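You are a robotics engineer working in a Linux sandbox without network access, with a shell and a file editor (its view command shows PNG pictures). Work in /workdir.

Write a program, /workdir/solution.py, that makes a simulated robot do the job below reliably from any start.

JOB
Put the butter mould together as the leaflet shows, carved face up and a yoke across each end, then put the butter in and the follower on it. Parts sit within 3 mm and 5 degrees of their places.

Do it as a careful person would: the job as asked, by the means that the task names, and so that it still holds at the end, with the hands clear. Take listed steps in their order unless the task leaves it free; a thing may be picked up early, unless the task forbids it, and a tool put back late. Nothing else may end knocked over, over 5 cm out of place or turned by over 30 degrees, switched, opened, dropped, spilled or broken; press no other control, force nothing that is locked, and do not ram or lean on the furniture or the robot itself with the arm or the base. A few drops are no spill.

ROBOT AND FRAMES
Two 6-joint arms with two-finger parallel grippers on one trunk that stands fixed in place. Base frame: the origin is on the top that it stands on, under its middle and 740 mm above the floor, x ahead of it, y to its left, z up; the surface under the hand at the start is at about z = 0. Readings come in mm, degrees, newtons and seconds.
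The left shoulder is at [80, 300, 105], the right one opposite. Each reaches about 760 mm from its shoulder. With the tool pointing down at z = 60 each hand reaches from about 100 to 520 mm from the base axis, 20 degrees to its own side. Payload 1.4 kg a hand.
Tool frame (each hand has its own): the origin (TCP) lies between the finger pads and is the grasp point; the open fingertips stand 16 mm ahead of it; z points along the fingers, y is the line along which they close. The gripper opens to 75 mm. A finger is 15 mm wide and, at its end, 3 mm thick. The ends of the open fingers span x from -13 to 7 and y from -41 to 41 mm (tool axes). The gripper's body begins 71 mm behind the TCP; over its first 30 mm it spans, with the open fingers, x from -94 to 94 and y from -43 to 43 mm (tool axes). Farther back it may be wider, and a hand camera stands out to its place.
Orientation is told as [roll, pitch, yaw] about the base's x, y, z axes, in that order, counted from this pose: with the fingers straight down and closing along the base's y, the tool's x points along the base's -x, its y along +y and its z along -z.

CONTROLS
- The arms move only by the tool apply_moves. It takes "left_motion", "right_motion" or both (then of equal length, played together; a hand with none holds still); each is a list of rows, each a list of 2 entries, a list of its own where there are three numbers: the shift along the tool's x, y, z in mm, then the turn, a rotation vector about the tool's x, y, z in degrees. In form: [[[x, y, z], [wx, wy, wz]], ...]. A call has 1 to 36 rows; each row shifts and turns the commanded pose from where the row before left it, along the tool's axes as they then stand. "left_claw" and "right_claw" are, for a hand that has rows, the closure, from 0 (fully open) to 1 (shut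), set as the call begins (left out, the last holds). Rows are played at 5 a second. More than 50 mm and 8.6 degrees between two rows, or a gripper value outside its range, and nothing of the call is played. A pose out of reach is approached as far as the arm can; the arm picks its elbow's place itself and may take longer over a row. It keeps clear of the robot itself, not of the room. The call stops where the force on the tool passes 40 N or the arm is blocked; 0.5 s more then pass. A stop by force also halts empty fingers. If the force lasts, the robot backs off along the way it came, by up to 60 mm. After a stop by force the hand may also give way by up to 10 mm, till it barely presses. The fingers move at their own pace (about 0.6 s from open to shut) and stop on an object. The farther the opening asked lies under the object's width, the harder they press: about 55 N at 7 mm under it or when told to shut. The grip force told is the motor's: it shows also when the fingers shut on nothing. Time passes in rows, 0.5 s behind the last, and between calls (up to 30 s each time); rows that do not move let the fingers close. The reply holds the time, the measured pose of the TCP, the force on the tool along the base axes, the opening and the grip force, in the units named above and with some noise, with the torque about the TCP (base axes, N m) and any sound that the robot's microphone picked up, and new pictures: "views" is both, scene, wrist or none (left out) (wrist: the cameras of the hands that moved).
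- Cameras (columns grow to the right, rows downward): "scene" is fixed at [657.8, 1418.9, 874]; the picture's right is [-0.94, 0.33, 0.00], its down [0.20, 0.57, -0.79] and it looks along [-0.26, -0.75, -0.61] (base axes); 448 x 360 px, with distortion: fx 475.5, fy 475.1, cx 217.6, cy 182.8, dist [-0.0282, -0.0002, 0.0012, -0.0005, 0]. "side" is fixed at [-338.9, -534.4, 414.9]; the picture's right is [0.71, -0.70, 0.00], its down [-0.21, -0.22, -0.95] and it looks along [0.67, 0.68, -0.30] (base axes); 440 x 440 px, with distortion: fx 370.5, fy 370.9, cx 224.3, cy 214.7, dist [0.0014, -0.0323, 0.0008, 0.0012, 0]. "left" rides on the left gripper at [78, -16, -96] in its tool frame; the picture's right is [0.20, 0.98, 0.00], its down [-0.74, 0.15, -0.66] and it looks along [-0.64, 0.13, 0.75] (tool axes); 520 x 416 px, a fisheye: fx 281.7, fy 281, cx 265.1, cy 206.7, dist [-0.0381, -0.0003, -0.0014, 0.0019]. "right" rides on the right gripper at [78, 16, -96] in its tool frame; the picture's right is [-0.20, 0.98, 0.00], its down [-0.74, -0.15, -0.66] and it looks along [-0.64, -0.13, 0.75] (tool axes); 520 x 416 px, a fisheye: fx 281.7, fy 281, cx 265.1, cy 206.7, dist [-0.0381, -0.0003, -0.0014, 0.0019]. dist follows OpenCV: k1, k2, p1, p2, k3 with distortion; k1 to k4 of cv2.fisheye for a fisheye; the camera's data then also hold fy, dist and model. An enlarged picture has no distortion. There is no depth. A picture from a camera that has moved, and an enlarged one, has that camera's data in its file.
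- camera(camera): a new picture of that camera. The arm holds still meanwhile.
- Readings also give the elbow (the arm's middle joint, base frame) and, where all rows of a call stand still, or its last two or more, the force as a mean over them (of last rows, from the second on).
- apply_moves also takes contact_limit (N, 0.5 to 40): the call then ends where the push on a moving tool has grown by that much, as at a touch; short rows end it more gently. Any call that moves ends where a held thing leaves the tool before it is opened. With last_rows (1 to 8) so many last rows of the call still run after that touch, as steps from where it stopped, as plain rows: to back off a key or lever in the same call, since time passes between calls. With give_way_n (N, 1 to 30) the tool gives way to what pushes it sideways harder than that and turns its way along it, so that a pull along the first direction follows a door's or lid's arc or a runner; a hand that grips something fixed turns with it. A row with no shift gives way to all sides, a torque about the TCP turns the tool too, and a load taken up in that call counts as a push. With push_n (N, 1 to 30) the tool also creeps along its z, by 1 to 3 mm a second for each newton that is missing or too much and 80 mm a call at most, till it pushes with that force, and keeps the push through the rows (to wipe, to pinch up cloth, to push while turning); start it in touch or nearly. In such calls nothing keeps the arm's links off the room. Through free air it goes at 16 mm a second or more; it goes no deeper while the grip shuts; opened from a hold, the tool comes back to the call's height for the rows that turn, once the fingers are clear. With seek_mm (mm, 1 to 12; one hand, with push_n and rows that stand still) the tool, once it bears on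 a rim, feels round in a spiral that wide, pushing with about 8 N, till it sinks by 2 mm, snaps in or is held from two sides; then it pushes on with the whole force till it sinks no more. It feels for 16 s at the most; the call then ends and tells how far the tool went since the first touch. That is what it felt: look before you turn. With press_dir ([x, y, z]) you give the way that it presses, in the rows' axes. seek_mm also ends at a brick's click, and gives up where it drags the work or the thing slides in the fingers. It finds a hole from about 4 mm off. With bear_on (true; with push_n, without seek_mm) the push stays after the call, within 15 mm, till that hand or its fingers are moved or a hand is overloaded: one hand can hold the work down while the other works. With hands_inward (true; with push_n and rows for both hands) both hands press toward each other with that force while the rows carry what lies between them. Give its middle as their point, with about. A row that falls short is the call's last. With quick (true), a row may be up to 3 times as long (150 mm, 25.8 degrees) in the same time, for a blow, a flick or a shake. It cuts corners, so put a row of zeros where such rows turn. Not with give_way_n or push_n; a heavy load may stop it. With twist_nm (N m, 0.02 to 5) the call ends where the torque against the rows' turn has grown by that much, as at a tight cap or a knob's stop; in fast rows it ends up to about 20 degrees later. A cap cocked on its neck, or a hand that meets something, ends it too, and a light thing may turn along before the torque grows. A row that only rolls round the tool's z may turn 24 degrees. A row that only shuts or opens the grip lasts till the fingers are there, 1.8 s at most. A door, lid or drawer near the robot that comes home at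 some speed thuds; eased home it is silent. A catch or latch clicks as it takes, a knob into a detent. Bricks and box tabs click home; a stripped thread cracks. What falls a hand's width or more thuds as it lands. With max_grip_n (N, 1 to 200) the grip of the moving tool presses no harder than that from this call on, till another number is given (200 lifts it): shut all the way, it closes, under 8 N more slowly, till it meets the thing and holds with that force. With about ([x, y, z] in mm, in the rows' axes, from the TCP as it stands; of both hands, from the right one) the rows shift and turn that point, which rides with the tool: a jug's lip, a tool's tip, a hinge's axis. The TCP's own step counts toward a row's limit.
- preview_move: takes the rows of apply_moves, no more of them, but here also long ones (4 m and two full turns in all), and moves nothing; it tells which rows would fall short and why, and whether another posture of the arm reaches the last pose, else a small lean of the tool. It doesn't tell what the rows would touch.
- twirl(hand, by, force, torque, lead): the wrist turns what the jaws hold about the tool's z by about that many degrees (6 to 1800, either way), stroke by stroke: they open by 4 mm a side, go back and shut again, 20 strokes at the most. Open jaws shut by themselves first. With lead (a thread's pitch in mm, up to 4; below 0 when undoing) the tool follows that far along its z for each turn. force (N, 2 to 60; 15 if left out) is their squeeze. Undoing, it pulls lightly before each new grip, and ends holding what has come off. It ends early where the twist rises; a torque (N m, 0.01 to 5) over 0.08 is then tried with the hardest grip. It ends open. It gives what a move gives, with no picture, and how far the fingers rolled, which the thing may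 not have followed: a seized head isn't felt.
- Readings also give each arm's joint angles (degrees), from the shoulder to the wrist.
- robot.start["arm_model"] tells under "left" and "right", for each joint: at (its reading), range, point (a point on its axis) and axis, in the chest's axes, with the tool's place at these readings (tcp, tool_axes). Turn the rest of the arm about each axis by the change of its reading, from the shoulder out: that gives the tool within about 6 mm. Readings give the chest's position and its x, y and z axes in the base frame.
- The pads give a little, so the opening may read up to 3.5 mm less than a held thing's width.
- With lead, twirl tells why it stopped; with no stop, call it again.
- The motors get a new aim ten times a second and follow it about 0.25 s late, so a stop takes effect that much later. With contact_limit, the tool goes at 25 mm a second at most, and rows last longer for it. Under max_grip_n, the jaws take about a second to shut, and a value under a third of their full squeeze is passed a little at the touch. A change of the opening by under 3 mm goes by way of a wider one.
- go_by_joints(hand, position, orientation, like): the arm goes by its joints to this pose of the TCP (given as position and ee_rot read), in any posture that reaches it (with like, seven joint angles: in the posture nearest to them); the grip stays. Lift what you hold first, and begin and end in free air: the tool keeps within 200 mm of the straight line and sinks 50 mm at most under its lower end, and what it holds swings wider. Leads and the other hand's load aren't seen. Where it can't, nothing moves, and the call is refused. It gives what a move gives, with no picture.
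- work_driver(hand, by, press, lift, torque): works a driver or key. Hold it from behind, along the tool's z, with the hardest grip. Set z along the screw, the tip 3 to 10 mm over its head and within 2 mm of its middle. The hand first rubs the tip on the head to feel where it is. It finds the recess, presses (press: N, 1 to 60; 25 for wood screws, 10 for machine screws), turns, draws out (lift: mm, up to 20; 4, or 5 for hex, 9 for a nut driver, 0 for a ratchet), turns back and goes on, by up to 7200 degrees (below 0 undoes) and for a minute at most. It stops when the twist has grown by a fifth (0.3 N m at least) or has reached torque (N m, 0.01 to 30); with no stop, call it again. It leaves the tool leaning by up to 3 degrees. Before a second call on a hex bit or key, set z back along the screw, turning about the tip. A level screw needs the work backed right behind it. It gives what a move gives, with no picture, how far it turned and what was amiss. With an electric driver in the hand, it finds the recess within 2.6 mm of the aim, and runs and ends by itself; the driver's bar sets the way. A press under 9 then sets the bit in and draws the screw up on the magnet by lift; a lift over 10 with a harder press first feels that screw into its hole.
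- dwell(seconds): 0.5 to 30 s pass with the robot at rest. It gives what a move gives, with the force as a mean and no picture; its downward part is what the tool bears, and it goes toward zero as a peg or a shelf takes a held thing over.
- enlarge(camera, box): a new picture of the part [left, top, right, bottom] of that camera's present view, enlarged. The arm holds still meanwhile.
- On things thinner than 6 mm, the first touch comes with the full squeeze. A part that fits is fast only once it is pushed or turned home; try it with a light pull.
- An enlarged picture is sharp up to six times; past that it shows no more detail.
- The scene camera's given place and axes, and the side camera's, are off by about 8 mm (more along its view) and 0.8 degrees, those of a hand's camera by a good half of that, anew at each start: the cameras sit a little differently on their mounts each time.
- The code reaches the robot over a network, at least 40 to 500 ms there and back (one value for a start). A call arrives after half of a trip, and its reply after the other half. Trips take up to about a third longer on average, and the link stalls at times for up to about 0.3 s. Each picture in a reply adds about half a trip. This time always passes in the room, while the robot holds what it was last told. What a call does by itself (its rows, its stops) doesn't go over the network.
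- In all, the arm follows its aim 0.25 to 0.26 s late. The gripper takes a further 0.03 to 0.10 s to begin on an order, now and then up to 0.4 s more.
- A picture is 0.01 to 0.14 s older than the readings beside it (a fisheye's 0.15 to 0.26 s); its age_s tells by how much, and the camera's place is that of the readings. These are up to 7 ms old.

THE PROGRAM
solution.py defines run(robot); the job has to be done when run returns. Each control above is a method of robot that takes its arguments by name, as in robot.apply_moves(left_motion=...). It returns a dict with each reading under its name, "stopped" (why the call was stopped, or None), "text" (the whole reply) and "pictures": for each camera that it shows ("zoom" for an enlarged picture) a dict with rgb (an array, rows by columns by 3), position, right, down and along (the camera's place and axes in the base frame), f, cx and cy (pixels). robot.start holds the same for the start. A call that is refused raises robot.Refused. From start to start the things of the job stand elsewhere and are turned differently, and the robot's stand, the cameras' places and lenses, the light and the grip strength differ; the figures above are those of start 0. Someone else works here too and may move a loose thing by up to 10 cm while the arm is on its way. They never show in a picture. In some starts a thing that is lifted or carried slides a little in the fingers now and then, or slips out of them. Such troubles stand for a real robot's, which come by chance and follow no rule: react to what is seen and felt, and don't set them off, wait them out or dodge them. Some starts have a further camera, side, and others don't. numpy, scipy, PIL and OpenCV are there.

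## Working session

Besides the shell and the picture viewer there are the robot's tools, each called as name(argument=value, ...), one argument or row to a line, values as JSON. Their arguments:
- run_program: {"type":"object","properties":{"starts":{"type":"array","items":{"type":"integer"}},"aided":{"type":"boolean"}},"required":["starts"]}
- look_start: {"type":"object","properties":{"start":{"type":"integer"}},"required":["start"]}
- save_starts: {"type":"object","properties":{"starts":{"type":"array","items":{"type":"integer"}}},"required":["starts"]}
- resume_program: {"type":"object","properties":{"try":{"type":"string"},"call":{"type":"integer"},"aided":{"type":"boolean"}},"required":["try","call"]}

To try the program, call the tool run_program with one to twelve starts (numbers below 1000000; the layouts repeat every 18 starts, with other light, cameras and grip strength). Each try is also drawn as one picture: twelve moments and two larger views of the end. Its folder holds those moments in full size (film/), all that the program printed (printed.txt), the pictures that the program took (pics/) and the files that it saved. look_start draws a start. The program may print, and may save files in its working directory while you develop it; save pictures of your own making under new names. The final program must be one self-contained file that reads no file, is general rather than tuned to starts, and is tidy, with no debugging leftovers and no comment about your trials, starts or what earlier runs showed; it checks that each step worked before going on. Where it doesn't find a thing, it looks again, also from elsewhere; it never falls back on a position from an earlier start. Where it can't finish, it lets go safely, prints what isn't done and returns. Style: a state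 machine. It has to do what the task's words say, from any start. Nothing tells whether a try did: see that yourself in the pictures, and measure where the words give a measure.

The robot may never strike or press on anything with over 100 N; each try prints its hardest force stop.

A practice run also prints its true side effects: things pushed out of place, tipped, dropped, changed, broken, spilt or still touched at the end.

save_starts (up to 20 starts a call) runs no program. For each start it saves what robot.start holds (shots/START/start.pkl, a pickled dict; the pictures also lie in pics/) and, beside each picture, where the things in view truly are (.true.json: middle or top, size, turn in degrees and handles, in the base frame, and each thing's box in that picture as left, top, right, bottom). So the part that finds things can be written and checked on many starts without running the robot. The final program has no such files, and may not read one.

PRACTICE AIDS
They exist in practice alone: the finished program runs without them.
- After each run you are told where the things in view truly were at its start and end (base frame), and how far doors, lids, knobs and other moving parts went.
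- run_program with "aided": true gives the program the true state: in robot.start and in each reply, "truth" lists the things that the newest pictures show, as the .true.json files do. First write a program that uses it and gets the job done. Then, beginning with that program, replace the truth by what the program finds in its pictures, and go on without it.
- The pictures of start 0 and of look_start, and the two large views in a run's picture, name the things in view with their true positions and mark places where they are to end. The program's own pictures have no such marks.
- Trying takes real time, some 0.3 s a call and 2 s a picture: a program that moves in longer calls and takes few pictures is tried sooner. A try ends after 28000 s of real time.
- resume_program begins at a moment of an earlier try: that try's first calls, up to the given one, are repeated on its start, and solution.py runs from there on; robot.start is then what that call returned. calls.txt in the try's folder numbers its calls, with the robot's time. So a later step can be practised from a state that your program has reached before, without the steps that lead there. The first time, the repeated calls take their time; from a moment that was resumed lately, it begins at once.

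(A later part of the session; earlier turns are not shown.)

```bash
cd /workdir; cat src/c_kinematics.py src/d_vision.py src/e_belief.py
```

```text
# ---------------------------------------------------------------- kinematics

DOWN = np.diag([-1.0, 1.0, -1.0])      # the tool's axes at roll = pitch = yaw = 0
JOINTS = [0, 1, 3, 4, 5, 6]            # the six of the seven listed joints that move


def tool_reading(reply, hand):
    angles = Rotation.from_euler("xyz", reply[hand + "_ee_rot"], degrees=True)
    return pose(reply[hand + "_position"], angles.as_matrix() @ DOWN)


class Kinematics:
    """One arm: a swivel, three parallel pitch joints, a wrist joint across them and a roll. Angles in degrees."""

    def __init__(self, start, hand):
        model = start["arm_model"][hand]
        at, self.limits, axis = (np.array(model[key], float)[JOINTS] for key in ("at", "range", "axis"))
        point = np.array(model["point"])[JOINTS] + start["chest position"]
        outward = np.cross(axis[1], Z)
        self.signs = np.sign([axis[0, 2], axis[4] @ outward, axis[5, 2]])
        self.foot = np.r_[point[0, :2], point[1, 2]]
        self.shoulder = (point[1] - point[0]) @ outward
        self.upper, self.fore = np.linalg.norm(point[2:4] - point[1:3], axis=1)
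        forearm = point[3] - point[2]
        self.crook = at[1] + at[2] - np.arctan2(forearm @ outward, forearm[2]) / DEG
        wrist = point[4] + axis[4] * ((point[5] - point[4]) @ axis[4])
        self.neck = np.linalg.norm(wrist - point[3])
        self.reach = np.array(model["tool_axes"]) @ (np.add(model["tcp"], start["chest position"]) - wrist)

    def chain(self, q):
        """The tool's pose, a point on each joint's axis, and the axes."""
        swivel = rot(Z * self.signs[0] * q[0] * DEG)
        links = [swivel @ rot(Y * a * DEG) for a in (q[1], q[1] + q[2] - self.crook, q[1] + q[2] + q[3] - 180)]
        across = links[2] @ rot(X * self.signs[1] * (q[4] - 90) * DEG)
        R = across @ rot(Z * self.signs[2] * q[5] * DEG) @ DOWN
        steps = [self.foot, swivel[:, 0] * self.shoulder, links[0][:, 2] * self.upper, links[1][:, 2] * self.fore,
                 links[2][:, 2] * -self.neck, np.zeros(3)]
        points = np.cumsum(steps, axis=0)
        axes = [Z * self.signs[0], *[swivel[:, 1]] * 3, links[2][:, 0] * self.signs[1], across[:, 2] * self.signs[2]]
        return pose(points[5] + R @ self.reach, R), points, np.array(axes)

    def tool(self, q):
        return self.chain(q)[0]

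    def jacobian(self, q):
        """The tool's twist for a degree of each joint."""
        T, points, axes = self.chain(q)
        return adjoint(inverse(T)) @ np.vstack([np.cross(points, axes).T, axes.T]) * DEG

    def solve(self, T, offsets=0):
        """Joint angles, less the offsets, for one pose or an array of them, and the degrees left to the nearest limit."""
        R = T[..., :3, :3]
        wrist = T[..., :3, 3] - R @ self.reach - self.foot
        swivel = np.arctan2(wrist[..., 1], wrist[..., 0])
        c, s = np.cos(swivel)[..., None], np.sin(swivel)[..., None]
        M = R @ DOWN
        first, second = c * M[..., 0, :] + s * M[..., 1, :], c * M[..., 1, :] - s * M[..., 0, :]
        pitch = np.arctan2(first[..., 2], M[..., 2, 2])
        across = -np.arcsin(np.clip(second[..., 2], -1, 1))
        roll = np.arctan2(second[..., 0], second[..., 1])
        out = np.hypot(wrist[..., 0], wrist[..., 1]) - self.shoulder + self.neck * np.sin(pitch)
        up = wrist[..., 2] + self.neck * np.cos(pitch)
        cosine = (out ** 2 + up ** 2 - self.upper ** 2 - self.fore ** 2) / (2 * self.upper * self.fore)
        bend = np.arccos(np.clip(cosine, -1, 1))
        lift = np.arctan2(out, up) - np.arctan2(self.fore * np.sin(bend), self.upper + self.fore * np.cos(bend))
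        elbow = bend / DEG + self.crook
        q = np.stack([self.signs[0] * swivel / DEG, lift / DEG, elbow, 180 + (pitch - lift) / DEG - elbow,
                      90 + self.signs[1] * across / DEG, self.signs[2] * roll / DEG], axis=-1) - offsets
        room = np.minimum(q - self.limits[:, 0], self.limits[:, 1] - q).min(-1)
        stretch = np.where(cosine < 1, (bend / DEG - 15) / 2, -100 * cosine)
        return q, np.minimum(room, stretch)


# ---------------------------------------------------------------- pictures

RANDOM = np.random.default_rng(0)


class Lens:
    """A hand's fisheye. Points are in the camera's axes: right, down, along."""

    def __init__(self, data):
        self.focal, self.centre = np.array([data["f"], data["fy"]]), np.array([data["cx"], data["cy"]])
        self.bend = np.r_[data["dist"][::-1], 1]
        self.size = data["rgb"].shape[1::-1]

    def project(self, points):
        off_axis = np.hypot(points[..., 0], points[..., 1]) + 1e-9
        angle = np.arctan2(off_axis, points[..., 2])
        scale = angle * np.polyval(self.bend, np.minimum(angle, 1.3) ** 2) / off_axis
        return points[..., :2] * scale[..., None] * self.focal + self.centre

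    def rays(self, pixels):
        offset = (pixels - self.centre) / self.focal
        angle = bent = np.linalg.norm(offset, axis=1)
        for _ in range(4):
            angle = bent / np.polyval(self.bend, angle ** 2)
        return np.column_stack([unit(offset) * np.sin(angle)[:, None], np.cos(angle)])

    def clear_view(self, solids):
        """For each pixel, how many pixels it lies from the rim of the picture and from these solids."""
        width, height = self.size[0] // 4, self.size[1] // 4
        pixels = np.mgrid[:width, :height].T.reshape(-1, 2) * 4 + 1.5
        free = (first_hits(solids, self.rays(pixels))[1] < 0) & (np.linalg.norm(pixels - self.centre, axis=1) < 278)
        free = cv2.resize(free.reshape(height, width).astype(np.uint8), self.size, interpolation=cv2.INTER_NEAREST)
        return cv2.distanceTransform(np.pad(free, 1), cv2.DIST_L2, 3)[1:-1, 1:-1]


def lookup(layer, pixels):
    """The layer's values at a two-dimensional array of pixels; zero outside."""
    return cv2.remap(layer, np.asarray(pixels, np.float32), None, cv2.INTER_LINEAR)


@dataclass
class Fit:
    pose: np.ndarray
    information: np.ndarray     # of a twist of that pose, from the edges alone
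    pull: np.ndarray            # what the edges still ask for at that pose
    quality: float              # the share of the visible creases that the picture shows


class Picture:
    """Fits solid models to the edges in one picture of a hand's camera."""

    def __init__(self, rgb, lens, clear):
        self.lens, self.clear = lens, clear
        self.image = cv2.GaussianBlur(rgb.astype(np.float32), (0, 0), 0.7)
        self.slopes = [cv2.Sobel(self.image, cv2.CV_32F, *order, ksize=3, scale=1 / 8) for order in ((1, 0), (0, 1))]
        soft = cv2.GaussianBlur(self.image, (0, 0), 0.8)
        self.darkness = 0.25 * np.log(110 / (soft.mean(2) + 10))
        warmth = (soft[..., 0] - soft[..., 2]) / (soft.sum(2) + 20)
        hue = np.log(soft + 6) @ np.float32([1, -2, 1])
        table = (warmth < -0.035) & (clear > 3)
        tint = [np.median(layer[table]) if table.sum() > 2000 else usual for layer, usual in ((warmth, -0.085), (hue, -0.07))]
        self.warmth, self.hue = warmth - tint[0] - 0.085, hue - tint[1]

    def at(self, layer, points):
        return lookup(layer, self.lens.project(points)[None])[0] if len(points) else np.zeros(0)

    def shows(self, points):
        return self.at(self.clear, points) > 3

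    def looks_like(self, kind, shape, T, others):
        """Whether the picture has the kind's colour where the shape would be."""
        points = apply(T, shape.points[::3] - 4 * shape.normals[::3])
        points = points[self.shows(points)]
        points = points[first_hits([(shape, T), *others], unit(points))[1] == 0]
        return (len(points) > 5 and np.mean(self.at(self.warmth, points) > 0) > 0.8
                and kind.hues[0] < np.median(self.at(self.hue, points)) < kind.hues[1])

    def _creases_in_view(self, shape, T, others, most):
        """Pixels on visible creases, their normals, how a twist moves them, and on which side the background lies."""
        points = apply(T, shape.points)
        chosen = RANDOM.permutation(np.flatnonzero(self.shows(points)))[:2 * most]
        solids = [(shape, T), *others]
        chosen = chosen[first_hits(solids, unit(points[chosen]))[0] > np.linalg.norm(points[chosen], axis=1) - 0.6][:most]
        points = points[chosen]
        pixels = self.lens.project(points)
        along = unit(self.lens.project(points + 0.1 * shape.tangents[chosen] @ T[:3, :3].T) - pixels)
        normals = along[:, ::-1] * (-1, 1)
        shifts = np.einsum("kij,ij->ik", self.lens.project(points + 0.01 * T[:3, :3].T[:, None]) - pixels, normals) * 100
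        behind, ahead = (first_hits(solids, self.lens.rays(pixels + step * normals))[1] < 0 for step in (-1.5, 1.5))
        return pixels, normals, np.hstack([shifts, np.cross(shape.points[chosen], shifts)]), 1 * behind - 1 * ahead

    def _edges_across(self, pixels, normals, outline, offsets, cue):
        """Along each normal: the edge strength, and how well an edge there would suit. The cue is high on the thing."""
        across, along = normals[:, None], normals[:, None, ::-1] * (-1, 1)
        line = pixels[:, None] + across * offsets[:, None]
        slope = np.stack([sum(lookup(s, line + step * along) for step in (-1.5, 0, 1.5)) / 3 for s in self.slopes], -1)
        strength, aslant = (np.linalg.norm((slope * way[:, :, None]).sum(3), axis=2) for way in (across, along))
        contrast = np.maximum(strength - aslant, 0) / (lookup(self.image, line).mean(2) + 30)
        rise = (lookup(cue, line + 2.5 * across) - lookup(cue, line - 2.5 * across)) * outline[:, None]
        suits = np.where(outline[:, None], np.clip(rise / 0.12, 0, 1), 0.6 * np.clip(lookup(cue, line) / 0.05, 0, 1))
        return strength, suits * contrast ** 2 / (contrast ** 2 + 0.04 ** 2)

    def _search(self, shape, T, covariance, others, cue):
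        """The best pose within the covariance, by rounds of ever narrower random draws."""
        pixels, normals, J, outline = self._creases_in_view(shape, T, others, 250)
        if len(pixels) < 20:
            return T
        reach = int(min(70, 3 * np.sqrt(((J @ covariance) * J).sum(1).max()) + 3))
        suits = self._edges_across(pixels, normals, outline, np.arange(-reach, reach + 1.0), cue)[1]
        mean, scatter, stiffness = np.zeros(6), covariance, np.linalg.inv(covariance)
        for _ in range(9):
            blur = 0.35 * np.sqrt(((J @ scatter) * J).sum(1).mean())
            if blur < 0.15:
                break
            layer = cv2.GaussianBlur(maximum_filter1d(suits, 2 * int(blur / 2) + 1, axis=1), (0, 1), max(0.7 * blur, 0.4))
            draws = RANDOM.multivariate_normal(mean, scatter, 1200, check_valid="ignore")
            columns = np.clip(np.rint(draws @ J.T) + reach, 0, 2 * reach).astype(int)
            score = 100 * layer[np.arange(len(J)), columns].mean(1) - 0.25 * ((draws @ stiffness) * draws).sum(1)
            best = draws[np.argsort(-score)[:50]]
            mean, scatter = best.mean(0), 1.2 * np.cov(best.T) + 0.1 * scatter
        return T @ from_twist(mean)

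    def fit(self, shape, expected, covariance, others=(), dark=False):
        """The pose of a wooden, yellow or dark thing near the expected one; None if too little of it is in view."""
        cue = self.darkness if dark else self.warmth
        T = self._search(shape, expected, covariance, others, cue)
        T = self._search(shape, T, covariance / 9, others, cue)
        stiffness, offsets = np.linalg.inv(covariance), np.arange(-6, 6.1, 0.5)
        for width in (2.5, 1.5, 1.0):
            pixels, normals, J, outline = self._creases_in_view(shape, T, others, 500)
            if len(pixels) < 20:
                return None
            strength, suits = self._edges_across(pixels, normals, outline, offsets, cue)
            before, at, after = strength[:, :-2], strength[:, 1:-1], strength[:, 2:]
            peaks = ((at > before) & (at >= after)) * suits[:, 1:-1]
            places = offsets[1:-1] + 0.5 * np.clip(0.5 * (before - after) / (before - 2 * at + after - 1e-6), -0.5, 0.5)
            step, drift, rows = np.zeros(6), to_twist(inverse(expected) @ T), np.arange(len(J))
            for _ in range(5):
                weights = peaks * np.exp(-0.5 * ((places - (J @ step)[:, None]) / width) ** 2)
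                best = weights.argmax(1)
                weight, found = weights[rows, best], places[rows, best]
                information, pull = (J.T * weight) @ J / 2, J.T @ (weight * found) / 2
                step = np.linalg.solve(information + stiffness, pull - stiffness @ drift)
            T = T @ from_twist(step)
        return Fit(T, information, pull - information @ step, (weight > 0.2).mean())


class Overhead:
    """A picture cast onto the table plane: 1 on warm things, 0 on the blue table, a half where it tells nothing."""

    CELL, HALF = 2, 260

    def __init__(self, picture, camera, explained):
        self.camera, self.eye = camera, camera[:3, 3]
        self.places = (np.mgrid[:2 * self.HALF, :2 * self.HALF].T - self.HALF) * self.CELL + self.eye[:2]
        pixels = picture.lens.project(apply(inverse(camera), np.pad(self.places, ((0, 0), (0, 0), (0, 1)))))
        warmth = lookup(picture.warmth, pixels)
        self.seen = lookup(picture.clear, pixels) > 2
        self.table = self.seen & (warmth < -0.045)
        top = np.zeros(self.seen.shape, np.uint8)
        blue = cv2.findNonZero(cv2.erode(self.table.astype(np.uint8), np.ones((9, 9))))
        if blue is not None:
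            cv2.fillConvexPoly(top, cv2.convexHull(blue), 1)
        self.top = top > 0
        telling = self.seen & (cv2.dilate(top, np.ones((25, 25))) > 0) & (lookup(picture.lens.clear_view(explained), pixels) > 0)
        self.layer = cv2.GaussianBlur(np.where(telling, np.clip((warmth + 0.035) / 0.1, 0, 1), 0.5), (0, 0), 0.7)

    def _under(self, spots, points):
        """The layer behind each point of a thing set down at each (x, y, yaw)."""
        x, y, yaw = spots.astype(np.float32).T[:, :, None]
        stretch = np.float32(self.eye[2] / (self.eye[2] - points[:, 2]) / self.CELL)
        u, v = np.float32(points[:, :2].T)
        column = (x - np.float32(self.eye[0]) + np.cos(yaw) * u - np.sin(yaw) * v) * stretch
        row = (y - np.float32(self.eye[1]) + np.sin(yaw) * u + np.cos(yaw) * v) * stretch
        return self.layer[tuple(np.clip(i + self.HALF + 0.5, 0, 2 * self.HALF - 1).astype(np.int32) for i in (row, column))]

    def spot(self, shape):
        """Poses, standing on the table, in which the shape's outline suits the picture; the best first."""
        creases = shape.creases[RANDOM.permutation(len(shape.creases))[:160]]
        inner, outer = (creases[:, 0] + step * creases[:, 2] for step in (-4, 5))
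        near = cv2.dilate((self.layer > 0.8).astype(np.uint8), np.ones((21, 21)))[::2, ::2] > 0
        near &= self.top[::2, ::2]
        places = (self.places[::2, ::2][near] - self.eye[:2]) * (1 - shape.middle[2] / self.eye[2]) + self.eye[:2]
        spots = np.column_stack([np.repeat(places, 48, axis=0), RANDOM.uniform(0, 2 * np.pi, 48 * len(places))])
        for count, least in ((3, 0.6), (14, 0.75)):
            spots = spots[self._under(spots, inner[:count]).mean(1) > least]
        spots = spots[RANDOM.permutation(len(spots))[:20000]]
        for jitter in (3, 1.5, 0):
            score = 1.5 * self._under(spots, inner).mean(1) - self._under(spots, outer).mean(1)
            spots = spots[np.argsort(-score)[:300]]
            spots = spots[np.sort(np.unique(np.round(spots / (12, 12, 0.3)), axis=0, return_index=True)[1])][:40]
            if jitter:
                spots = np.repeat(spots, 40, axis=0)
                spots += RANDOM.normal(0, jitter, spots.shape) * (1, 1, 1.5 / shape.radius)
        rated = []
        for x, y, yaw in spots[:25]:
            T, here = flat(x, y, 0, yaw / DEG), np.array([[x, y, yaw]])
            beside = outer[first_hits([(shape, pose(-self.eye) @ T)], unit(apply(T, outer) - self.eye))[1] < 0]
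            covered, free = self._under(here, inner).mean(), 1 - self._under(here, beside).sum() / max(len(beside), 1)
            if covered > 0.8 and free > 0.68:
                rated.append((covered + free, T))
        return [T for _, T in sorted(rated, key=lambda entry: -entry[0])]


class Tabletop:
    """Where the bare table has been seen, and how near the pale leaflet stands behind the work."""

    XS, YS, BACK = np.arange(100, 660, 10), np.arange(-800, 1000, 15), 490

    def __init__(self):
        self.cells = box(self.XS, self.YS, (0,))
        self.votes = np.full(len(self.cells), -1e-9)
        self.limit = np.full(len(self.YS), self.BACK)

    def learn(self, picture, camera, explained):
        points = apply(inverse(camera), self.cells)
        weight = picture.shows(points) * (300 / np.linalg.norm(points, axis=1)) ** 4
        warmth, hidden = picture.at(picture.warmth, points), first_hits(explained, unit(points))[1] >= 0
        pale = (np.abs(warmth) < 0.04) & (picture.at(picture.darkness, points) < 0)
        self.votes += weight * (0.001 + ~hidden * (1.0 * (warmth < -0.045) - pale))
        blocked = (self.votes.reshape(len(self.XS), -1) < 0) & (self.XS[:, None] >= self.BACK)
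        blocked = np.vstack([blocked[:-1] & blocked[1:], np.ones(len(self.YS), bool)])
        self.limit = -maximum_filter1d(5 - self.XS[blocked.argmax(0)], 5)

    def bare(self, place, radius):
        return (self.votes[np.linalg.norm(self.cells - place, axis=1) < radius] > 0.05).all()

    def gap(self, points):
        """The room in front of the leaflet, which leans back."""
        return (np.interp(points[:, 1], self.YS, self.limit) + 0.3 * points[:, 2] - points[:, 0]).min() - 8


# ---------------------------------------------------------------- what is believed

class Frame:
    """A pose within a parent frame, or within the base frame. Its error is a twist in the parent's axes."""

    parent = local = span = None

    def lineage(self):
        return (self.parent.lineage() if self.parent else []) + [self]

    def pose(self):
        return self.parent.pose() @ self.local if self.parent else self.local

    def basis(self):
        """What its error does to it, as a twist in its own axes."""
        return adjoint(inverse(self.local))

    def nudge(self, error):
        self.local = self.local @ from_twist(self.basis() @ error)


class Linkage(Frame):
    """The tool as the joints carry it. Its error is how far each joint stands from its reading."""

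    def __init__(self, kinematics):
        self.kinematics, self.readings, self.offsets = kinematics, np.zeros(6), np.zeros(6)

    def basis(self):
        return self.kinematics.jacobian(self.readings + self.offsets)

    def nudge(self, error):
        self.offsets = self.offsets + error
        self.local = self.kinematics.tool(self.readings + self.offsets)


class Belief:
    """An iterated Kalman filter over a tree of frames: it calibrates the arms while it locates the things."""

    def __init__(self):
        self.frames, self.covariance = [], np.zeros((0, 0))
        self.ground = Frame()
        self.place(self.ground, None, np.eye(4), np.zeros((6, 6)))

    def place(self, frame, parent, local, covariance):
        """Sets a frame anew and forgets what was known of it."""
        if frame.span is None:
            frame.span = slice(len(self.covariance), len(self.covariance) + 6)
            self.frames.append(frame)
            self.covariance = np.pad(self.covariance, (0, 6))
        frame.parent, frame.local = parent, local
        self.loosen(frame, covariance, keep=0)

    def loosen(self, frame, covariance, keep=1):
        """Adds doubt, given in the frame's own axes or, for a linkage, by its joints."""
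        carry = np.eye(6) if isinstance(frame, Linkage) else adjoint(frame.local)
        self.covariance[frame.span] *= keep
        self.covariance[:, frame.span] *= keep
        self.covariance[frame.span, frame.span] += carry @ covariance @ carry.T

    def _relation(self, frame, viewer):
        J = np.zeros((6, len(self.covariance)))
        for sign, end in ((1, frame), (-1, viewer)):
            for link in end.lineage():
                J[:, link.span] += sign * adjoint(link.pose()) @ link.basis()
        return inverse(viewer.pose()) @ frame.pose(), adjoint(inverse(frame.pose())) @ J

    def expect(self, frame, viewer):
        """The frame's pose in the viewer's axes, and its covariance."""
        T, J = self._relation(frame, viewer)
        return T, J @ self.covariance @ J.T

    def fuse(self, frame, viewer, fit, noise):
        damping = np.linalg.inv(np.eye(6) + fit.information @ noise)
        information, pull = damping @ fit.information, damping @ fit.pull
        total = np.zeros(len(self.covariance))
        for _ in range(3):
            T, J = self._relation(frame, viewer)
            shared = self.covariance @ J.T
            gain = shared @ np.linalg.inv(np.eye(6) + information @ J @ shared)
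            step = gain @ (pull - information @ (to_twist(inverse(fit.pose) @ T) - J @ total)) - total
            for each in self.frames:
                each.nudge(step[each.span])
            total += step
        self.covariance -= gain @ information @ shared.T
        self.covariance = (self.covariance + self.covariance.T) / 2
```

```bash
cd /workdir; cat src/h_plan.py src/i_search.py; cat dev/trace.py dev/watch.py dev/build.py
```

```text
# ---------------------------------------------------------------- planning

CRUISE = 108        # hand and load travel above this height, over all that stands on the table
HOVER = 9           # how far a part waits above the mould before it goes in
MAST = np.array([20, 0, 500])
DETOUR = 14         # the cost of setting a part down on the way to take it anew


def gap_to(solids, points):
    gap = 50.0
    for shape, T in solids:
        local = (points - T[:3, 3]) @ T[:3, :3]
        local = local[np.all((local > shape.low - gap) & (local < shape.high + gap), axis=1)]
        if len(local):
            gap = min(gap, shape.distance(local).min())
    return gap


def gap_to_post(top, radius, points):
    return np.linalg.norm(np.column_stack([points[:, :2] - top[:2], np.maximum(points[:, 2] - top[2], 0)]), axis=1).min() - radius


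def open_for(kind):
    return min(kind.width + 26, WIDEST)


@dataclass
class Plan:
    arm: Arm
    part: Thing
    grip: np.ndarray        # the tool in the part's axes
    seat: int               # None where the part is only set down on the table
    goal: np.ndarray        # the part on the base, or on the table
    cost: float


class Planner:
    """Finds grips and ways that keep clear of the things, the leaflet and the robot's stand."""

    def __init__(self, scene):
        self.scene = scene
        self.failures = []      # plans that have not worked
        self.answers = {}       # what the robot has told about poses close to its body

    def stand_gap(self, points):
        return min(gap_to_post(MAST, 45, points),
                   *(gap_to_post(arm.kinematics.foot + 25 * Z, 58, points) for arm in self.scene.arms))

    def body_gap(self, arm, joints, load):
        """A cautious guess of the room between the stand and the arm with its load, given in the tool's axes."""
        links = arm.kinematics.chain(joints)[1]
        limbs = np.linspace(links[1:4], links[2:5], 6).reshape(-1, 3)
        return min(self.stand_gap(apply(arm.tool_at(joints), load)), gap_to_post(MAST, 75, limbs))

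    def crowding(self, arm, T, opening, solids, least):
        """A cost of the hand standing at this pose; infinite where it has less than the least room."""
        hand = hand_points(opening)
        points = apply(T, hand)
        gap = min(gap_to(solids, points), points[:, 2].min(), self.scene.table.gap(points),
                  self.stand_gap(apply(T, finger_points(opening))))
        tight = 15 - self.body_gap(arm, arm.solve(T)[0], hand)
        if gap < least or tight > 55:
            return np.inf
        key = arm, T.round(1).tobytes()
        if tight > 0 and key not in self.answers:
            self.answers[key] = arm.may_stand_at(T)
        return max(least + 4 - gap, 0) / 2 + max(tight, 0) / 20 if self.answers.get(key, True) else np.inf

    @staticmethod
    def aloft(arm, joints, load):
        """The posture above this one from which the arm can travel. The fingers lean outward where they have to."""
        for _ in range(40):
            T = arm.tool_at(joints)
            missing = CRUISE + 6 - apply(T, load)[:, 2].min()
            if missing < 0.5:
                break
            higher, room = arm.solve(raised(T, min(missing, 10)))
            if room < 4:
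                higher, room = arm.solve(pose(T[:3, 3], rot(-3 * DEG * arm.kinematics.chain(joints)[2][1]) @ T[:3, :3]))
            joints = higher if room > min(arm.solve(T)[1], 4) - 0.1 else joints - (0, 1.5, 0, 0, 0, 0)
        return joints

    def way(self, arm, goal, load):
        """Joint waypoints from where the arm stands up, across and down to the goal; None if there is no clear way."""
        ends = np.array([self.aloft(arm, joints, load) for joints in (arm.joints, goal)])

        def gaps(joints):
            T = arm.tool_at(joints)
            points = apply(T, load)
            return np.array([points[:, 2].min() - CRUISE + 10, 5 * arm.solve(T)[1], self.scene.table.gap(points),
                             self.body_gap(arm, joints, load)])

        least = np.minimum(6, np.minimum(*map(gaps, ends)) - 2)
        hubs = hub(ends)
        detours = [[], *[[ends.mean(0) + share * (hubs - ends).mean(0)] for share in (0.3, 0.6, 1)], (ends + hubs) / 2, hubs]
        tight = []
        for detour in detours:
            path = [ends[0], *detour, ends[1]]
            spare = np.min([gaps(joints) for a, b in zip(path, path[1:])
                            for joints in np.linspace(a, b, 3 + int(np.abs(b - a).max() / 8))[1:]], axis=0) - least
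            if spare.min() > 0:
                return [*path, goal]
            if spare[:3].min() > -4 and spare[3] > -30:
                tight.append((spare[3], [*path, goal]))
        return max(tight, key=lambda entry: entry[0])[1] if tight else None

    @staticmethod
    def grips(kind):
        """Tool poses in the part's axes, leaning about the line along which the fingers close, and their costs."""
        choices = list(itertools.product(kind.holds, kind.headings, range(-56, 57, 7)))
        poses = [flat(x, 0, z, heading) @ turn(Y, lean) @ pose(rotation=DOWN) @ pose((0, 0, -PAD)) for (x, z), heading, lean in choices]
        return np.array(poses), np.array([(lean / 22) ** 2 + (x / 26) ** 2 + abs(np.sin(heading * DEG)) / 2
                                          for (x, _), heading, lean in choices])

    @staticmethod
    def strain(arm, tools, height):
        """A cost of going from these poses up by the height; infinite beyond the arm's reach."""
        room = np.minimum(arm.solve(tools)[1], arm.solve(raised(tools, height))[1])
        return np.where(room > 1.5, (np.maximum(14 - room, 0) / 5) ** 2, np.inf)

    def seats_for(self, kind):
        taken = [thing.seat for thing in self.scene.things if thing.kind is kind]
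        return [(seat, goal) for seat, goals in enumerate(kind.seats) if seat not in taken for goal in goals]

    def best(self, part, start, goals, arms):
        """The cheapest plan that takes the part from the start pose to one of the (seat, goal) pairs, if any."""
        kind, base = part.kind, self.scene.base.pose()
        grips, costs = self.grips(kind)
        others, options = self.scene.solids(without=[part]), []
        for arm in arms:
            taking = costs + self.strain(arm, start @ grips, 32)
            for failed in self.failures:
                taking = taking + 3 * (failed.arm is arm and failed.part is part) * (np.abs(grips - failed.grip)[:, :3, :3].max((1, 2)) < 0.2)
            for seat, goal in goals:
                end = goal if seat is None else raised(base @ goal, kind.entry.drop)
                total = taking + self.strain(arm, end @ grips, 32 if seat is None else kind.entry.sink - kind.entry.drop + HOVER)
                options += [(Plan(arm, part, grips[i], seat, goal, total[i]), end) for i in np.flatnonzero(total < np.inf)]
        best, least = None, np.inf
        for plan, end in sorted(options, key=lambda option: option[0].cost)[:200]:
            if plan.cost < least:
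                plan.cost += self.crowding(plan.arm, end @ plan.grip, kind.width, others, 0.8)
            if plan.cost < least:
                plan.cost += self.crowding(plan.arm, start @ plan.grip, open_for(kind), [*others, (part.shape, start)], 3)
            if plan.cost < least:
                best, least = plan, plan.cost
        return best

    def by_way_of_table(self, part):
        """A plan that sets the part down on a free spot from which it can be taken to a seat."""
        scene, start, options = self.scene, part.pose(), []
        others, middle = scene.solids(without=[part]), (start[:2, 3] + scene.base.pose()[:2, 3]) / 2
        spots = [flat(*place, 0, RANDOM.uniform(0, 360)) for place in RANDOM.uniform((150, -450), (440, 600), (400, 2))]
        spots.sort(key=lambda spot: np.linalg.norm(spot[:2, 3] - middle))
        free = (spot for spot in spots if self.stand_gap(spot[None, :3, 3]) > 130 and scene.table.bare(spot[:3, 3], 45)
                and gap_to(others, apply(spot, part.shape.points[::4])) > 28)
        for spot in itertools.islice(free, 30):
            onward = self.best(part, spot, self.seats_for(part.kind), scene.arms)
            plan = onward and self.best(part, start, [(None, spot)], scene.arms)
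            if plan:
                plan.cost += onward.cost + DETOUR
                options.append(plan)
            if len(options) == 4:
                break
        return min(options, key=lambda plan: plan.cost, default=None)

    def choose(self, parts):
        """The plan to follow next for one or two parts of a kind, with an eye to the one that is left."""
        goals = self.seats_for(parts[0].kind)
        plans = [self.best(part, part.pose(), [goal for goal in goals if goal[0] == seat], self.scene.arms)
                 for part in parts for seat in {seat for seat, _ in goals}]
        plans = [plan for plan in plans if plan]

        def outlook(plan):
            rest = [other.cost for other in plans if other.part is not plan.part and other.seat != plan.seat]
            return 1.01 * plan.cost + min(rest + [2 * DETOUR])

        plan = min(plans, key=outlook, default=None)
        if plan is None or plan.cost > 1.5 * DETOUR:
            plans = [plan, *map(self.by_way_of_table, parts)]
            plan = min(filter(None, plans), key=lambda plan: plan.cost, default=None)
        return plan


# ---------------------------------------------------------------- searching

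NARROW = 8      # the opening at which the fingers hide least


class Lookout:
    """Picks the viewpoints that show most of the places where a lost thing may be."""

    def __init__(self, scene, planner):
        self.scene, self.planner = scene, planner
        self.cells = box(np.arange(20, 600, 40), np.arange(-660, 900, 40), (15,))
        distance = np.min([np.linalg.norm(self.cells[:, :2] - arm.kinematics.foot[:2], axis=1) for arm in scene.arms], axis=0)
        self.likely = ((distance > 90) * np.interp(distance, (520, 680), (1, 0)) * np.interp(self.cells[:, 0], (20, 140), (0.3, 1))
                       * np.interp(self.cells[:, 1], (-560, -400), (0.3, 1)))
        self.interest = self.likely.copy()

    def suspect(self, place):
        """Starts afresh, around the place where a thing was last."""
        self.interest = 0.05 * self.likely + np.exp(-0.5 * (np.linalg.norm(self.cells[:, :2] - place[:2], axis=1) / 80) ** 2)

    def _viewpoints(self, arm, count=9000):
        foot, hand = arm.kinematics.foot, hand_points(NARROW)
        bearing, radius = RANDOM.uniform(-100, 100, count) * DEG, RANDOM.uniform(200, 480, count)
        tools = np.tile(np.eye(4), (count, 1, 1))
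        tools[:, :3, 3] = np.column_stack([foot[0] + radius * np.cos(bearing), foot[1] + radius * np.sin(bearing), RANDOM.uniform(130, 330, count)])
        tools[:, :3, :3] = rot(RANDOM.normal(0, 0.45, (count, 3)) * (1, 1, 0)) @ rot(np.outer(RANDOM.uniform(-np.pi, np.pi, count), Z)) @ DOWN
        joints, room = arm.solve(tools)
        x, y, z = (tools[:, :3] @ np.pad(hand[ConvexHull(hand).vertices], ((0, 0), (0, 1)), constant_values=1).T).transpose(1, 0, 2)
        good = ((room > 6) & (z.min(1) > CRUISE + 15) & ((x - 0.3 * z).max(1) < Tabletop.BACK - 40) & ((y * np.sign(foot[1])).min(1) > -120)
                & (np.hypot(x - foot[0], y - foot[1]).min(1) > 110) & (np.hypot(x - MAST[0], y - MAST[1]).min(1) > 130))
        return joints[good], tools[good] @ arm.camera.local

    def _sight(self, arm, cameras):
        """How well each camera would show a thing on each cell, from 0 to 1."""
        points = (self.cells - cameras[:, None, :3, 3]) @ cameras[:, :3, :3]
        distance = np.linalg.norm(points, axis=2)
        margin = lookup(arm.clear_view(NARROW), arm.lens.project(points)) * distance / arm.lens.focal[0]
        steepness = cameras[:, 2, 3, None] / distance
        return np.minimum(margin / 70, 1) ** 2 * np.interp(distance, (450, 600), (1, 0)) * np.interp(steepness, (0.5, 0.7), (0, 1))

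    def next_view(self, active):
        """An arm and its way to a viewpoint; None if there is none."""
        options = []
        for arm in self.scene.arms:
            joints, cameras = self._viewpoints(arm)
            sight = self._sight(arm, cameras)
            worth = sight @ self.interest / (1 + np.abs(joints - arm.joints).max(1) / 250) * (1 if arm is active else 0.5)
            options += [(worth[i], arm, joints[i], sight[i]) for i in np.argsort(-worth)[:15]]
        for _, arm, joints, sight in sorted(options, key=lambda option: -option[0]):
            way = self.planner.way(arm, joints, arm.load())
            if way:
                self.interest *= 1 - 0.85 * sight
                return arm, way
        return None

import os as _os
np.set_printoptions(precision=1,suppress=True,linewidth=200)
_LOG=open('trace.txt','w'); _ST={'calls':0,'t':0,'pic':0}
def _say(*a): print('[%d %.0fs]'%(_ST['calls'],_ST['t']),*a,file=_LOG,flush=True)
def _tw(T): return to_twist(T)/[1,1,1,DEG,DEG,DEG]
def _wrap(cls,name,after):
    f=getattr(cls,name)
    def g(self,*a,**k):
        r=f(self,*a,**k); after(self,r,*a,**k); return r
    setattr(cls,name,g)
for _s in State:
    if _s is not State.DONE:
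        def _mk(n):
            f=getattr(Job,n)
            def g(self):
                _say('==',n.upper(),self.plan.part.kind.name if self.plan and n not in('choose','search') else '')
                try: r=f(self)
                except Exception as e: _say('!!',type(e).__name__,str(e)[:300]); raise
                if n=='choose' and self.plan: p=self.plan; _say('plan',p.part.kind.name,p.arm.hand,'x %.0f lean %.0f seat %s cost %.1f'%(apply(p.grip,[0,0,PAD])[0],180-tilt_of(p.grip),p.seat,p.cost),p.part.pose()[:3,3])
                if n=='inspect': _say('sits',self.plan.part.kind.name,_tw(inverse(self.plan.goal)@self.plan.part.local))
                return r
            setattr(Job,n,g)
        _mk(_s.name.lower())
_fits=[]
_wrap(Picture,'fit',lambda s,r,sh,e,*a,**k:_fits.append((r,e)))
_tr=Scene.track; _DUMP=[]
def _track(self,pic,arm,thing,*a,**k):
    _fits.clear(); r=_tr(self,pic,arm,thing,*a,**k)
    _DUMP.append((_ST['calls'],arm.hand,thing.kind.name,r,[(t.kind.name,inverse(arm.camera.pose())@t.pose()) for t in self.things if self.known(t)]))
    if _ST.get('study') and r is not False and len(_fits)<2: return r
    _say('  track',thing.kind.name,r,*['q%.2f %s'%(f.quality,_tw(inverse(e)@f.pose)) for f,e in _fits if f]); return r
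Scene.track=_track
_sd=Scene.study
def _study(self,arm):
    _ST['study']=1; r=_sd(self,arm); _ST['study']=0; return r
Scene.study=_study
_wrap(Scene,'detect',lambda s,r,p,a,t,o,*x,**k:r and _say('  found',t.kind.name,t.pose()[:3,3],'%.0f tilt %.0f'%(yaw_of(t.pose()),tilt_of(t.pose()))))
_fi=Fitting.__init__
def _finit(self,*a): _fi(self,*a); _ST['fit']=self
Fitting.__init__=_finit
def _moved(tag):
    def f(self,r,T,*a,**k):
        T=T[-1] if isinstance(T,list) else T; F=_ST.get('fit'); e=self.tool.pose()@inverse(T)
        if self.held and F and F.plan.part is self.held and np.linalg.norm((F.seat()-self.held.pose())[:2,3])<20:
            want=inverse(F.seat())@T@self.held.local; got=inverse(F.seat())@self.held.pose()
            _say('  ',tag,'want',_tw(want),'err',_tw(got)-_tw(want),'F',_ST['r'][self.hand+'_contact_force'],'w %.1f'%self.opening)
        else: _say('  ',tag,'err',self.tool.pose()[:3,3]-T[:3,3],_tw(e)[3:],'w %.1f'%self.opening)
    return f
_wrap(Arm,'glide',_moved('glide')); _wrap(Arm,'settle',_moved('settle'))
_wrap(Arm,'grip',lambda s,r,*a,**k:_say('   grip',a,'w %.1f'%s.opening,'N',_ST['r'][s.hand+'_grip_force']))
def _body(robot):
    class Count:
        start=robot.start; Refused=robot.Refused
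        def __getattr__(s,n):
            def f(**k):
                r=getattr(robot,n)(**k); _ST['calls']+=1
                if 't' in r: _ST['t']=r['t']; _ST['r']=r
                for key in r:
                    if 'sound' in key or 'heard' in key: _say('  SOUND',r[key])
                return r
            return f
    try: _run(Count())
    finally:
        import pickle; pickle.dump(_DUMP,open('dump.pkl','wb'))
def run(robot):
    _guard(robot,_body,2400)

# ---- development only: watchdog and call log
def _guard(robot, body, limit):
    import threading, ctypes, pickle, time, traceback
    tid = threading.get_ident()
    def fire():
        ctypes.pythonapi.PyThreadState_SetAsyncExc(ctypes.c_ulong(tid), ctypes.py_object(KeyboardInterrupt))
    timers = [threading.Timer(limit + 5 * k, fire) for k in range(4)]
    for t in timers:
        t.daemon = True
        t.start()
    log = [('start', {}, robot.start)]
    class Spy:
        start = robot.start
        Refused = robot.Refused
        def __getattr__(self, name):
            def f(**k):
                r = getattr(robot, name)(**k)
                log.append((name, k, r))
                return r
            return f
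    t0 = time.time(); c0 = time.process_time()
    try:
        body(Spy())
    except KeyboardInterrupt:
        print('WATCHDOG'); traceback.print_exc()
    finally:
        for t in timers:
            t.cancel()
        pickle.dump(log, open('log.pkl', 'wb'))
        print('real %.0f s cpu %.0f s calls %d pics %d' % (time.time() - t0, time.process_time() - c0, len(log), sum(len(l[2].get('pictures') or {}) for l in log)))
import glob,sys
def source(dev=None):
    s=''.join(open(f).read() for f in sorted(glob.glob('/workdir/src/*.py')))
    if dev:
        s=s.replace('\ndef run(robot):','\ndef _run(robot):')+open('/workdir/dev/watch.py').read()+open(f'/workdir/dev/{dev}').read()
    return s
if __name__=='__main__':
    s=source(sys.argv[1] if len(sys.argv)>1 else None); compile(s,'solution','exec'); open('/workdir/solution.py','w').write(s); print(len(s.splitlines()),'lines')
```

```bash
cd /workdir; cat dev/lib.py; cat dev/mock2.py; ls runs/010_start100 runs/010_start100/pics | head -40
```

```text
import os
for v in('OMP_NUM_THREADS','OPENBLAS_NUM_THREADS'): os.environ[v]='1'
import sys,pickle,time,glob,json
sys.path.insert(0,'/workdir/dev')
import build
open('/workdir/dev/_all.py','w').write(build.source())
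from _all import *
cv2.setNumThreads(1)
np.set_printoptions(precision=2,suppress=True,linewidth=190)
def tile(ims,out,cols=2):
    h=max(i.shape[0] for i in ims); w=max(i.shape[1] for i in ims); rows=-(-len(ims)//cols)
    W=np.zeros((rows*h,cols*w,3),np.uint8)
    for k,i in enumerate(ims): W[k//cols*h:k//cols*h+i.shape[0],k%cols*w:k%cols*w+i.shape[1]]=i
    cv2.imwrite(out,W[...,::-1])
def overlay(pic,rgb,items,scale=1.5,gain=1.3):
    im=cv2.resize(np.clip(rgb*gain,0,255).astype(np.uint8),None,fx=scale,fy=scale,interpolation=cv2.INTER_CUBIC)
    for k,(sh,T) in enumerate(items):
        for p in pic._creases_in_view(sh,T,[x for j,x in enumerate(items) if j!=k],3000)[0]:
            x,y=((p+0.5)*scale-0.5).round().astype(int); im[y,x]=(0,255,0)
    return im
def tw(T): return to_twist(T)/[1,1,1,DEG,DEG,DEG]
def truth(s):
    th={}
    for f in glob.glob(f'/workdir/shots/{s%18}/pics/*.true.json'):
        for t in json.load(open(f))['things']: th[(t['name'],tuple(t['centre']))]=t
    return list(th.values())
NAMES={'mould base':(BASE,0),'carved print block':(PRINT,0),'dark yoke':(YOKE,90),'block of cold butter':(BUTTER,0),'follower with a knob':(FOLLOWER,0),'side board holder':(SIDE_HOLDER,0),'end board holder':(END_HOLDER,90)}
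def true_poses(s):
    return [(NAMES[t['name']][0],flat(*t['centre'][:2],max(0,t['centre'][2]-18) if 'butter' in t['name'] else 0,t['yaw']+NAMES[t['name']][1])) for t in truth(s) if t['name'] in NAMES]
class Stub:
    Refused=RuntimeError
    def __init__(s,st): s.start=st
def true_scene(s):
    S=Scene(Stub(pickle.load(open(f'/workdir/shots/{s%18}/start.pkl','rb')))); left=true_poses(s)
    for t in S.things:
        if t.parent is None:
            k=next(i for i,(kk,G) in enumerate(left) if kk is t.kind); S.belief.place(t,None,left.pop(k)[1],spread(.5,.3)); t.lost=False
    S.table.limit=np.full(len(Tabletop.YS),645.)
    S.table.votes[:]=1
    for t in truth(s):
        if t['name']=='leaflet':
            T=flat(*t['centre'][:2],0,t['yaw']); P=apply(T,[(u,-t['size'][1]/2,0) for u in(-t['size'][0]/2,t['size'][0]/2)]); P=P[np.argsort(P[:,1])]
            m=(Tabletop.YS>P[0,1]-30)&(Tabletop.YS<P[1,1]+30); S.table.limit[m]=np.interp(Tabletop.YS[m],P[:,1],P[:,0])-8
    return S
ASKED=[0]
_real=np.vstack([surface_points(Shape.of(box((-94,9),(-25,25),(-101,-68)),box((-70,-15),(-40,40),(-240,-68))),12),surface_points(CAMERA_CASE,18)])
def fake_oracle(arm,T):
    ASKED[0]+=1; P=apply(T,np.vstack([_real,finger_points(75)]))
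    return gap_to_post(arm.kinematics.foot+5*Z,56,P)>0 and gap_to_post(np.array([20,0,30]),55,P)>0 and gap_to_post(np.array([0,0,500]),30,P)>0
"""kinematic mock with faked vision: checks the logic only"""
from lib import *
import build,os
os.chdir('/tmp'); M={}; exec(compile(build.source('trace.py'),'solution','exec'),M)
def go(s):
    st=pickle.load(open(f'/workdir/shots/{s}/start.pkl','rb')); TS=true_scene(s); job=[]
    def study(self,arm):
        job[:]=[self]; self.n=getattr(self,'n',0)+1; self.table.limit=TS.table.limit; self.table.votes[:]=1
        if self.n>3:
            for t,u in zip(self.things,TS.things):
                if t.lost and t.local is None: self.belief.place(t,None,u.local,spread(1,1)); t.lost=False
    M['Scene'].study=study; M['Scene'].track=lambda *a,**k:True; M['Arm'].picture=lambda s:None; M['Arm'].may_stand_at=fake_oracle
    class R:
        Refused=RuntimeError; start=st; cmd={h:tool_reading(st,h) for h in HANDS}; w={h:75 for h in HANDS}; t=0; K={h:Kinematics(st,h) for h in HANDS}; pics=0; low=99
        def __getattr__(s,n):
            def f(**k):
                r=dict(st,stopped=None,text='every row is in reach',pictures={})
                for i,h in enumerate(HANDS):
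                    if n=='apply_moves' and h+'_motion' in k:
                        assert 0<len(k[h+'_motion'])<=36; R.t+=len(k[h+'_motion'])/5+.8; R.pics+=k['views']=='wrist'
                        arm=job[0].arms[i]
                        if h+'_claw' in k:
                            s.w[h]=75*(1-k[h+'_claw'])
                            if s.w[h]==0: s.w[h]=min((t for t in job[0].things if t.kind.width),key=lambda t:np.linalg.norm(apply(t.pose(),(0,0,t.kind.holds[0][1]))-s.cmd[h][:3,3])).kind.width-1
                        for a,b in k[h+'_motion']:
                            assert np.linalg.norm(a)<50 and np.linalg.norm(b)<8.6,(a,b)
                            s.cmd[h]=s.cmd[h]@from_twist(np.r_[a,np.array(b)*DEG]); room=s.K[h].solve(s.cmd[h])[1]
                            if room<0: print('  room',room.round(1),M['_ST']['calls'])
                            g=gap_to(job[0].solids(without=[t for t in job[0].things if job[0].known(t) and np.linalg.norm(t.pose()[:2,3]-s.cmd[h][:2,3])<55 and t.kind.width]),apply(s.cmd[h],hand_points(s.w[h])))
                            if g<-1.5: print('  gap',round(g,1),M['_ST']['calls'])
                    T=s.cmd[h]; r[h+'_position']=T[:3,3]; r[h+'_ee_rot']=Rotation.from_matrix(T[:3,:3]@DOWN).as_euler('xyz',degrees=True); r[h+'_grip_width']=s.w[h]; r['t']=R.t
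                return r
            return f
    M['_ST']['calls']=0; M['run'](R()); print(s,'sim time %.0f'%R.t,'pics',R.pics)
for s in sys.argv[1:]: go(int(s))
runs/010_start100:
calls.txt
dump.pkl
film
film.png
log.pkl
pics
printed.txt
solution.py
trace.txt

runs/010_start100/pics:
000_left.json
000_left.png
000_right.json
000_right.png
000_scene.json
000_scene.png
000_side.json
000_side.png
003_left.json
003_left.png
005_left.json
005_left.png
007_left.json
007_left.png
009_left.json
009_left.png
014_left.json
014_left.png
016_left.json
016_left.png
032_left.json
032_left.png
034_left.json
034_left.png
050_left.json
050_left.png
052_left.json
052_left.png
```

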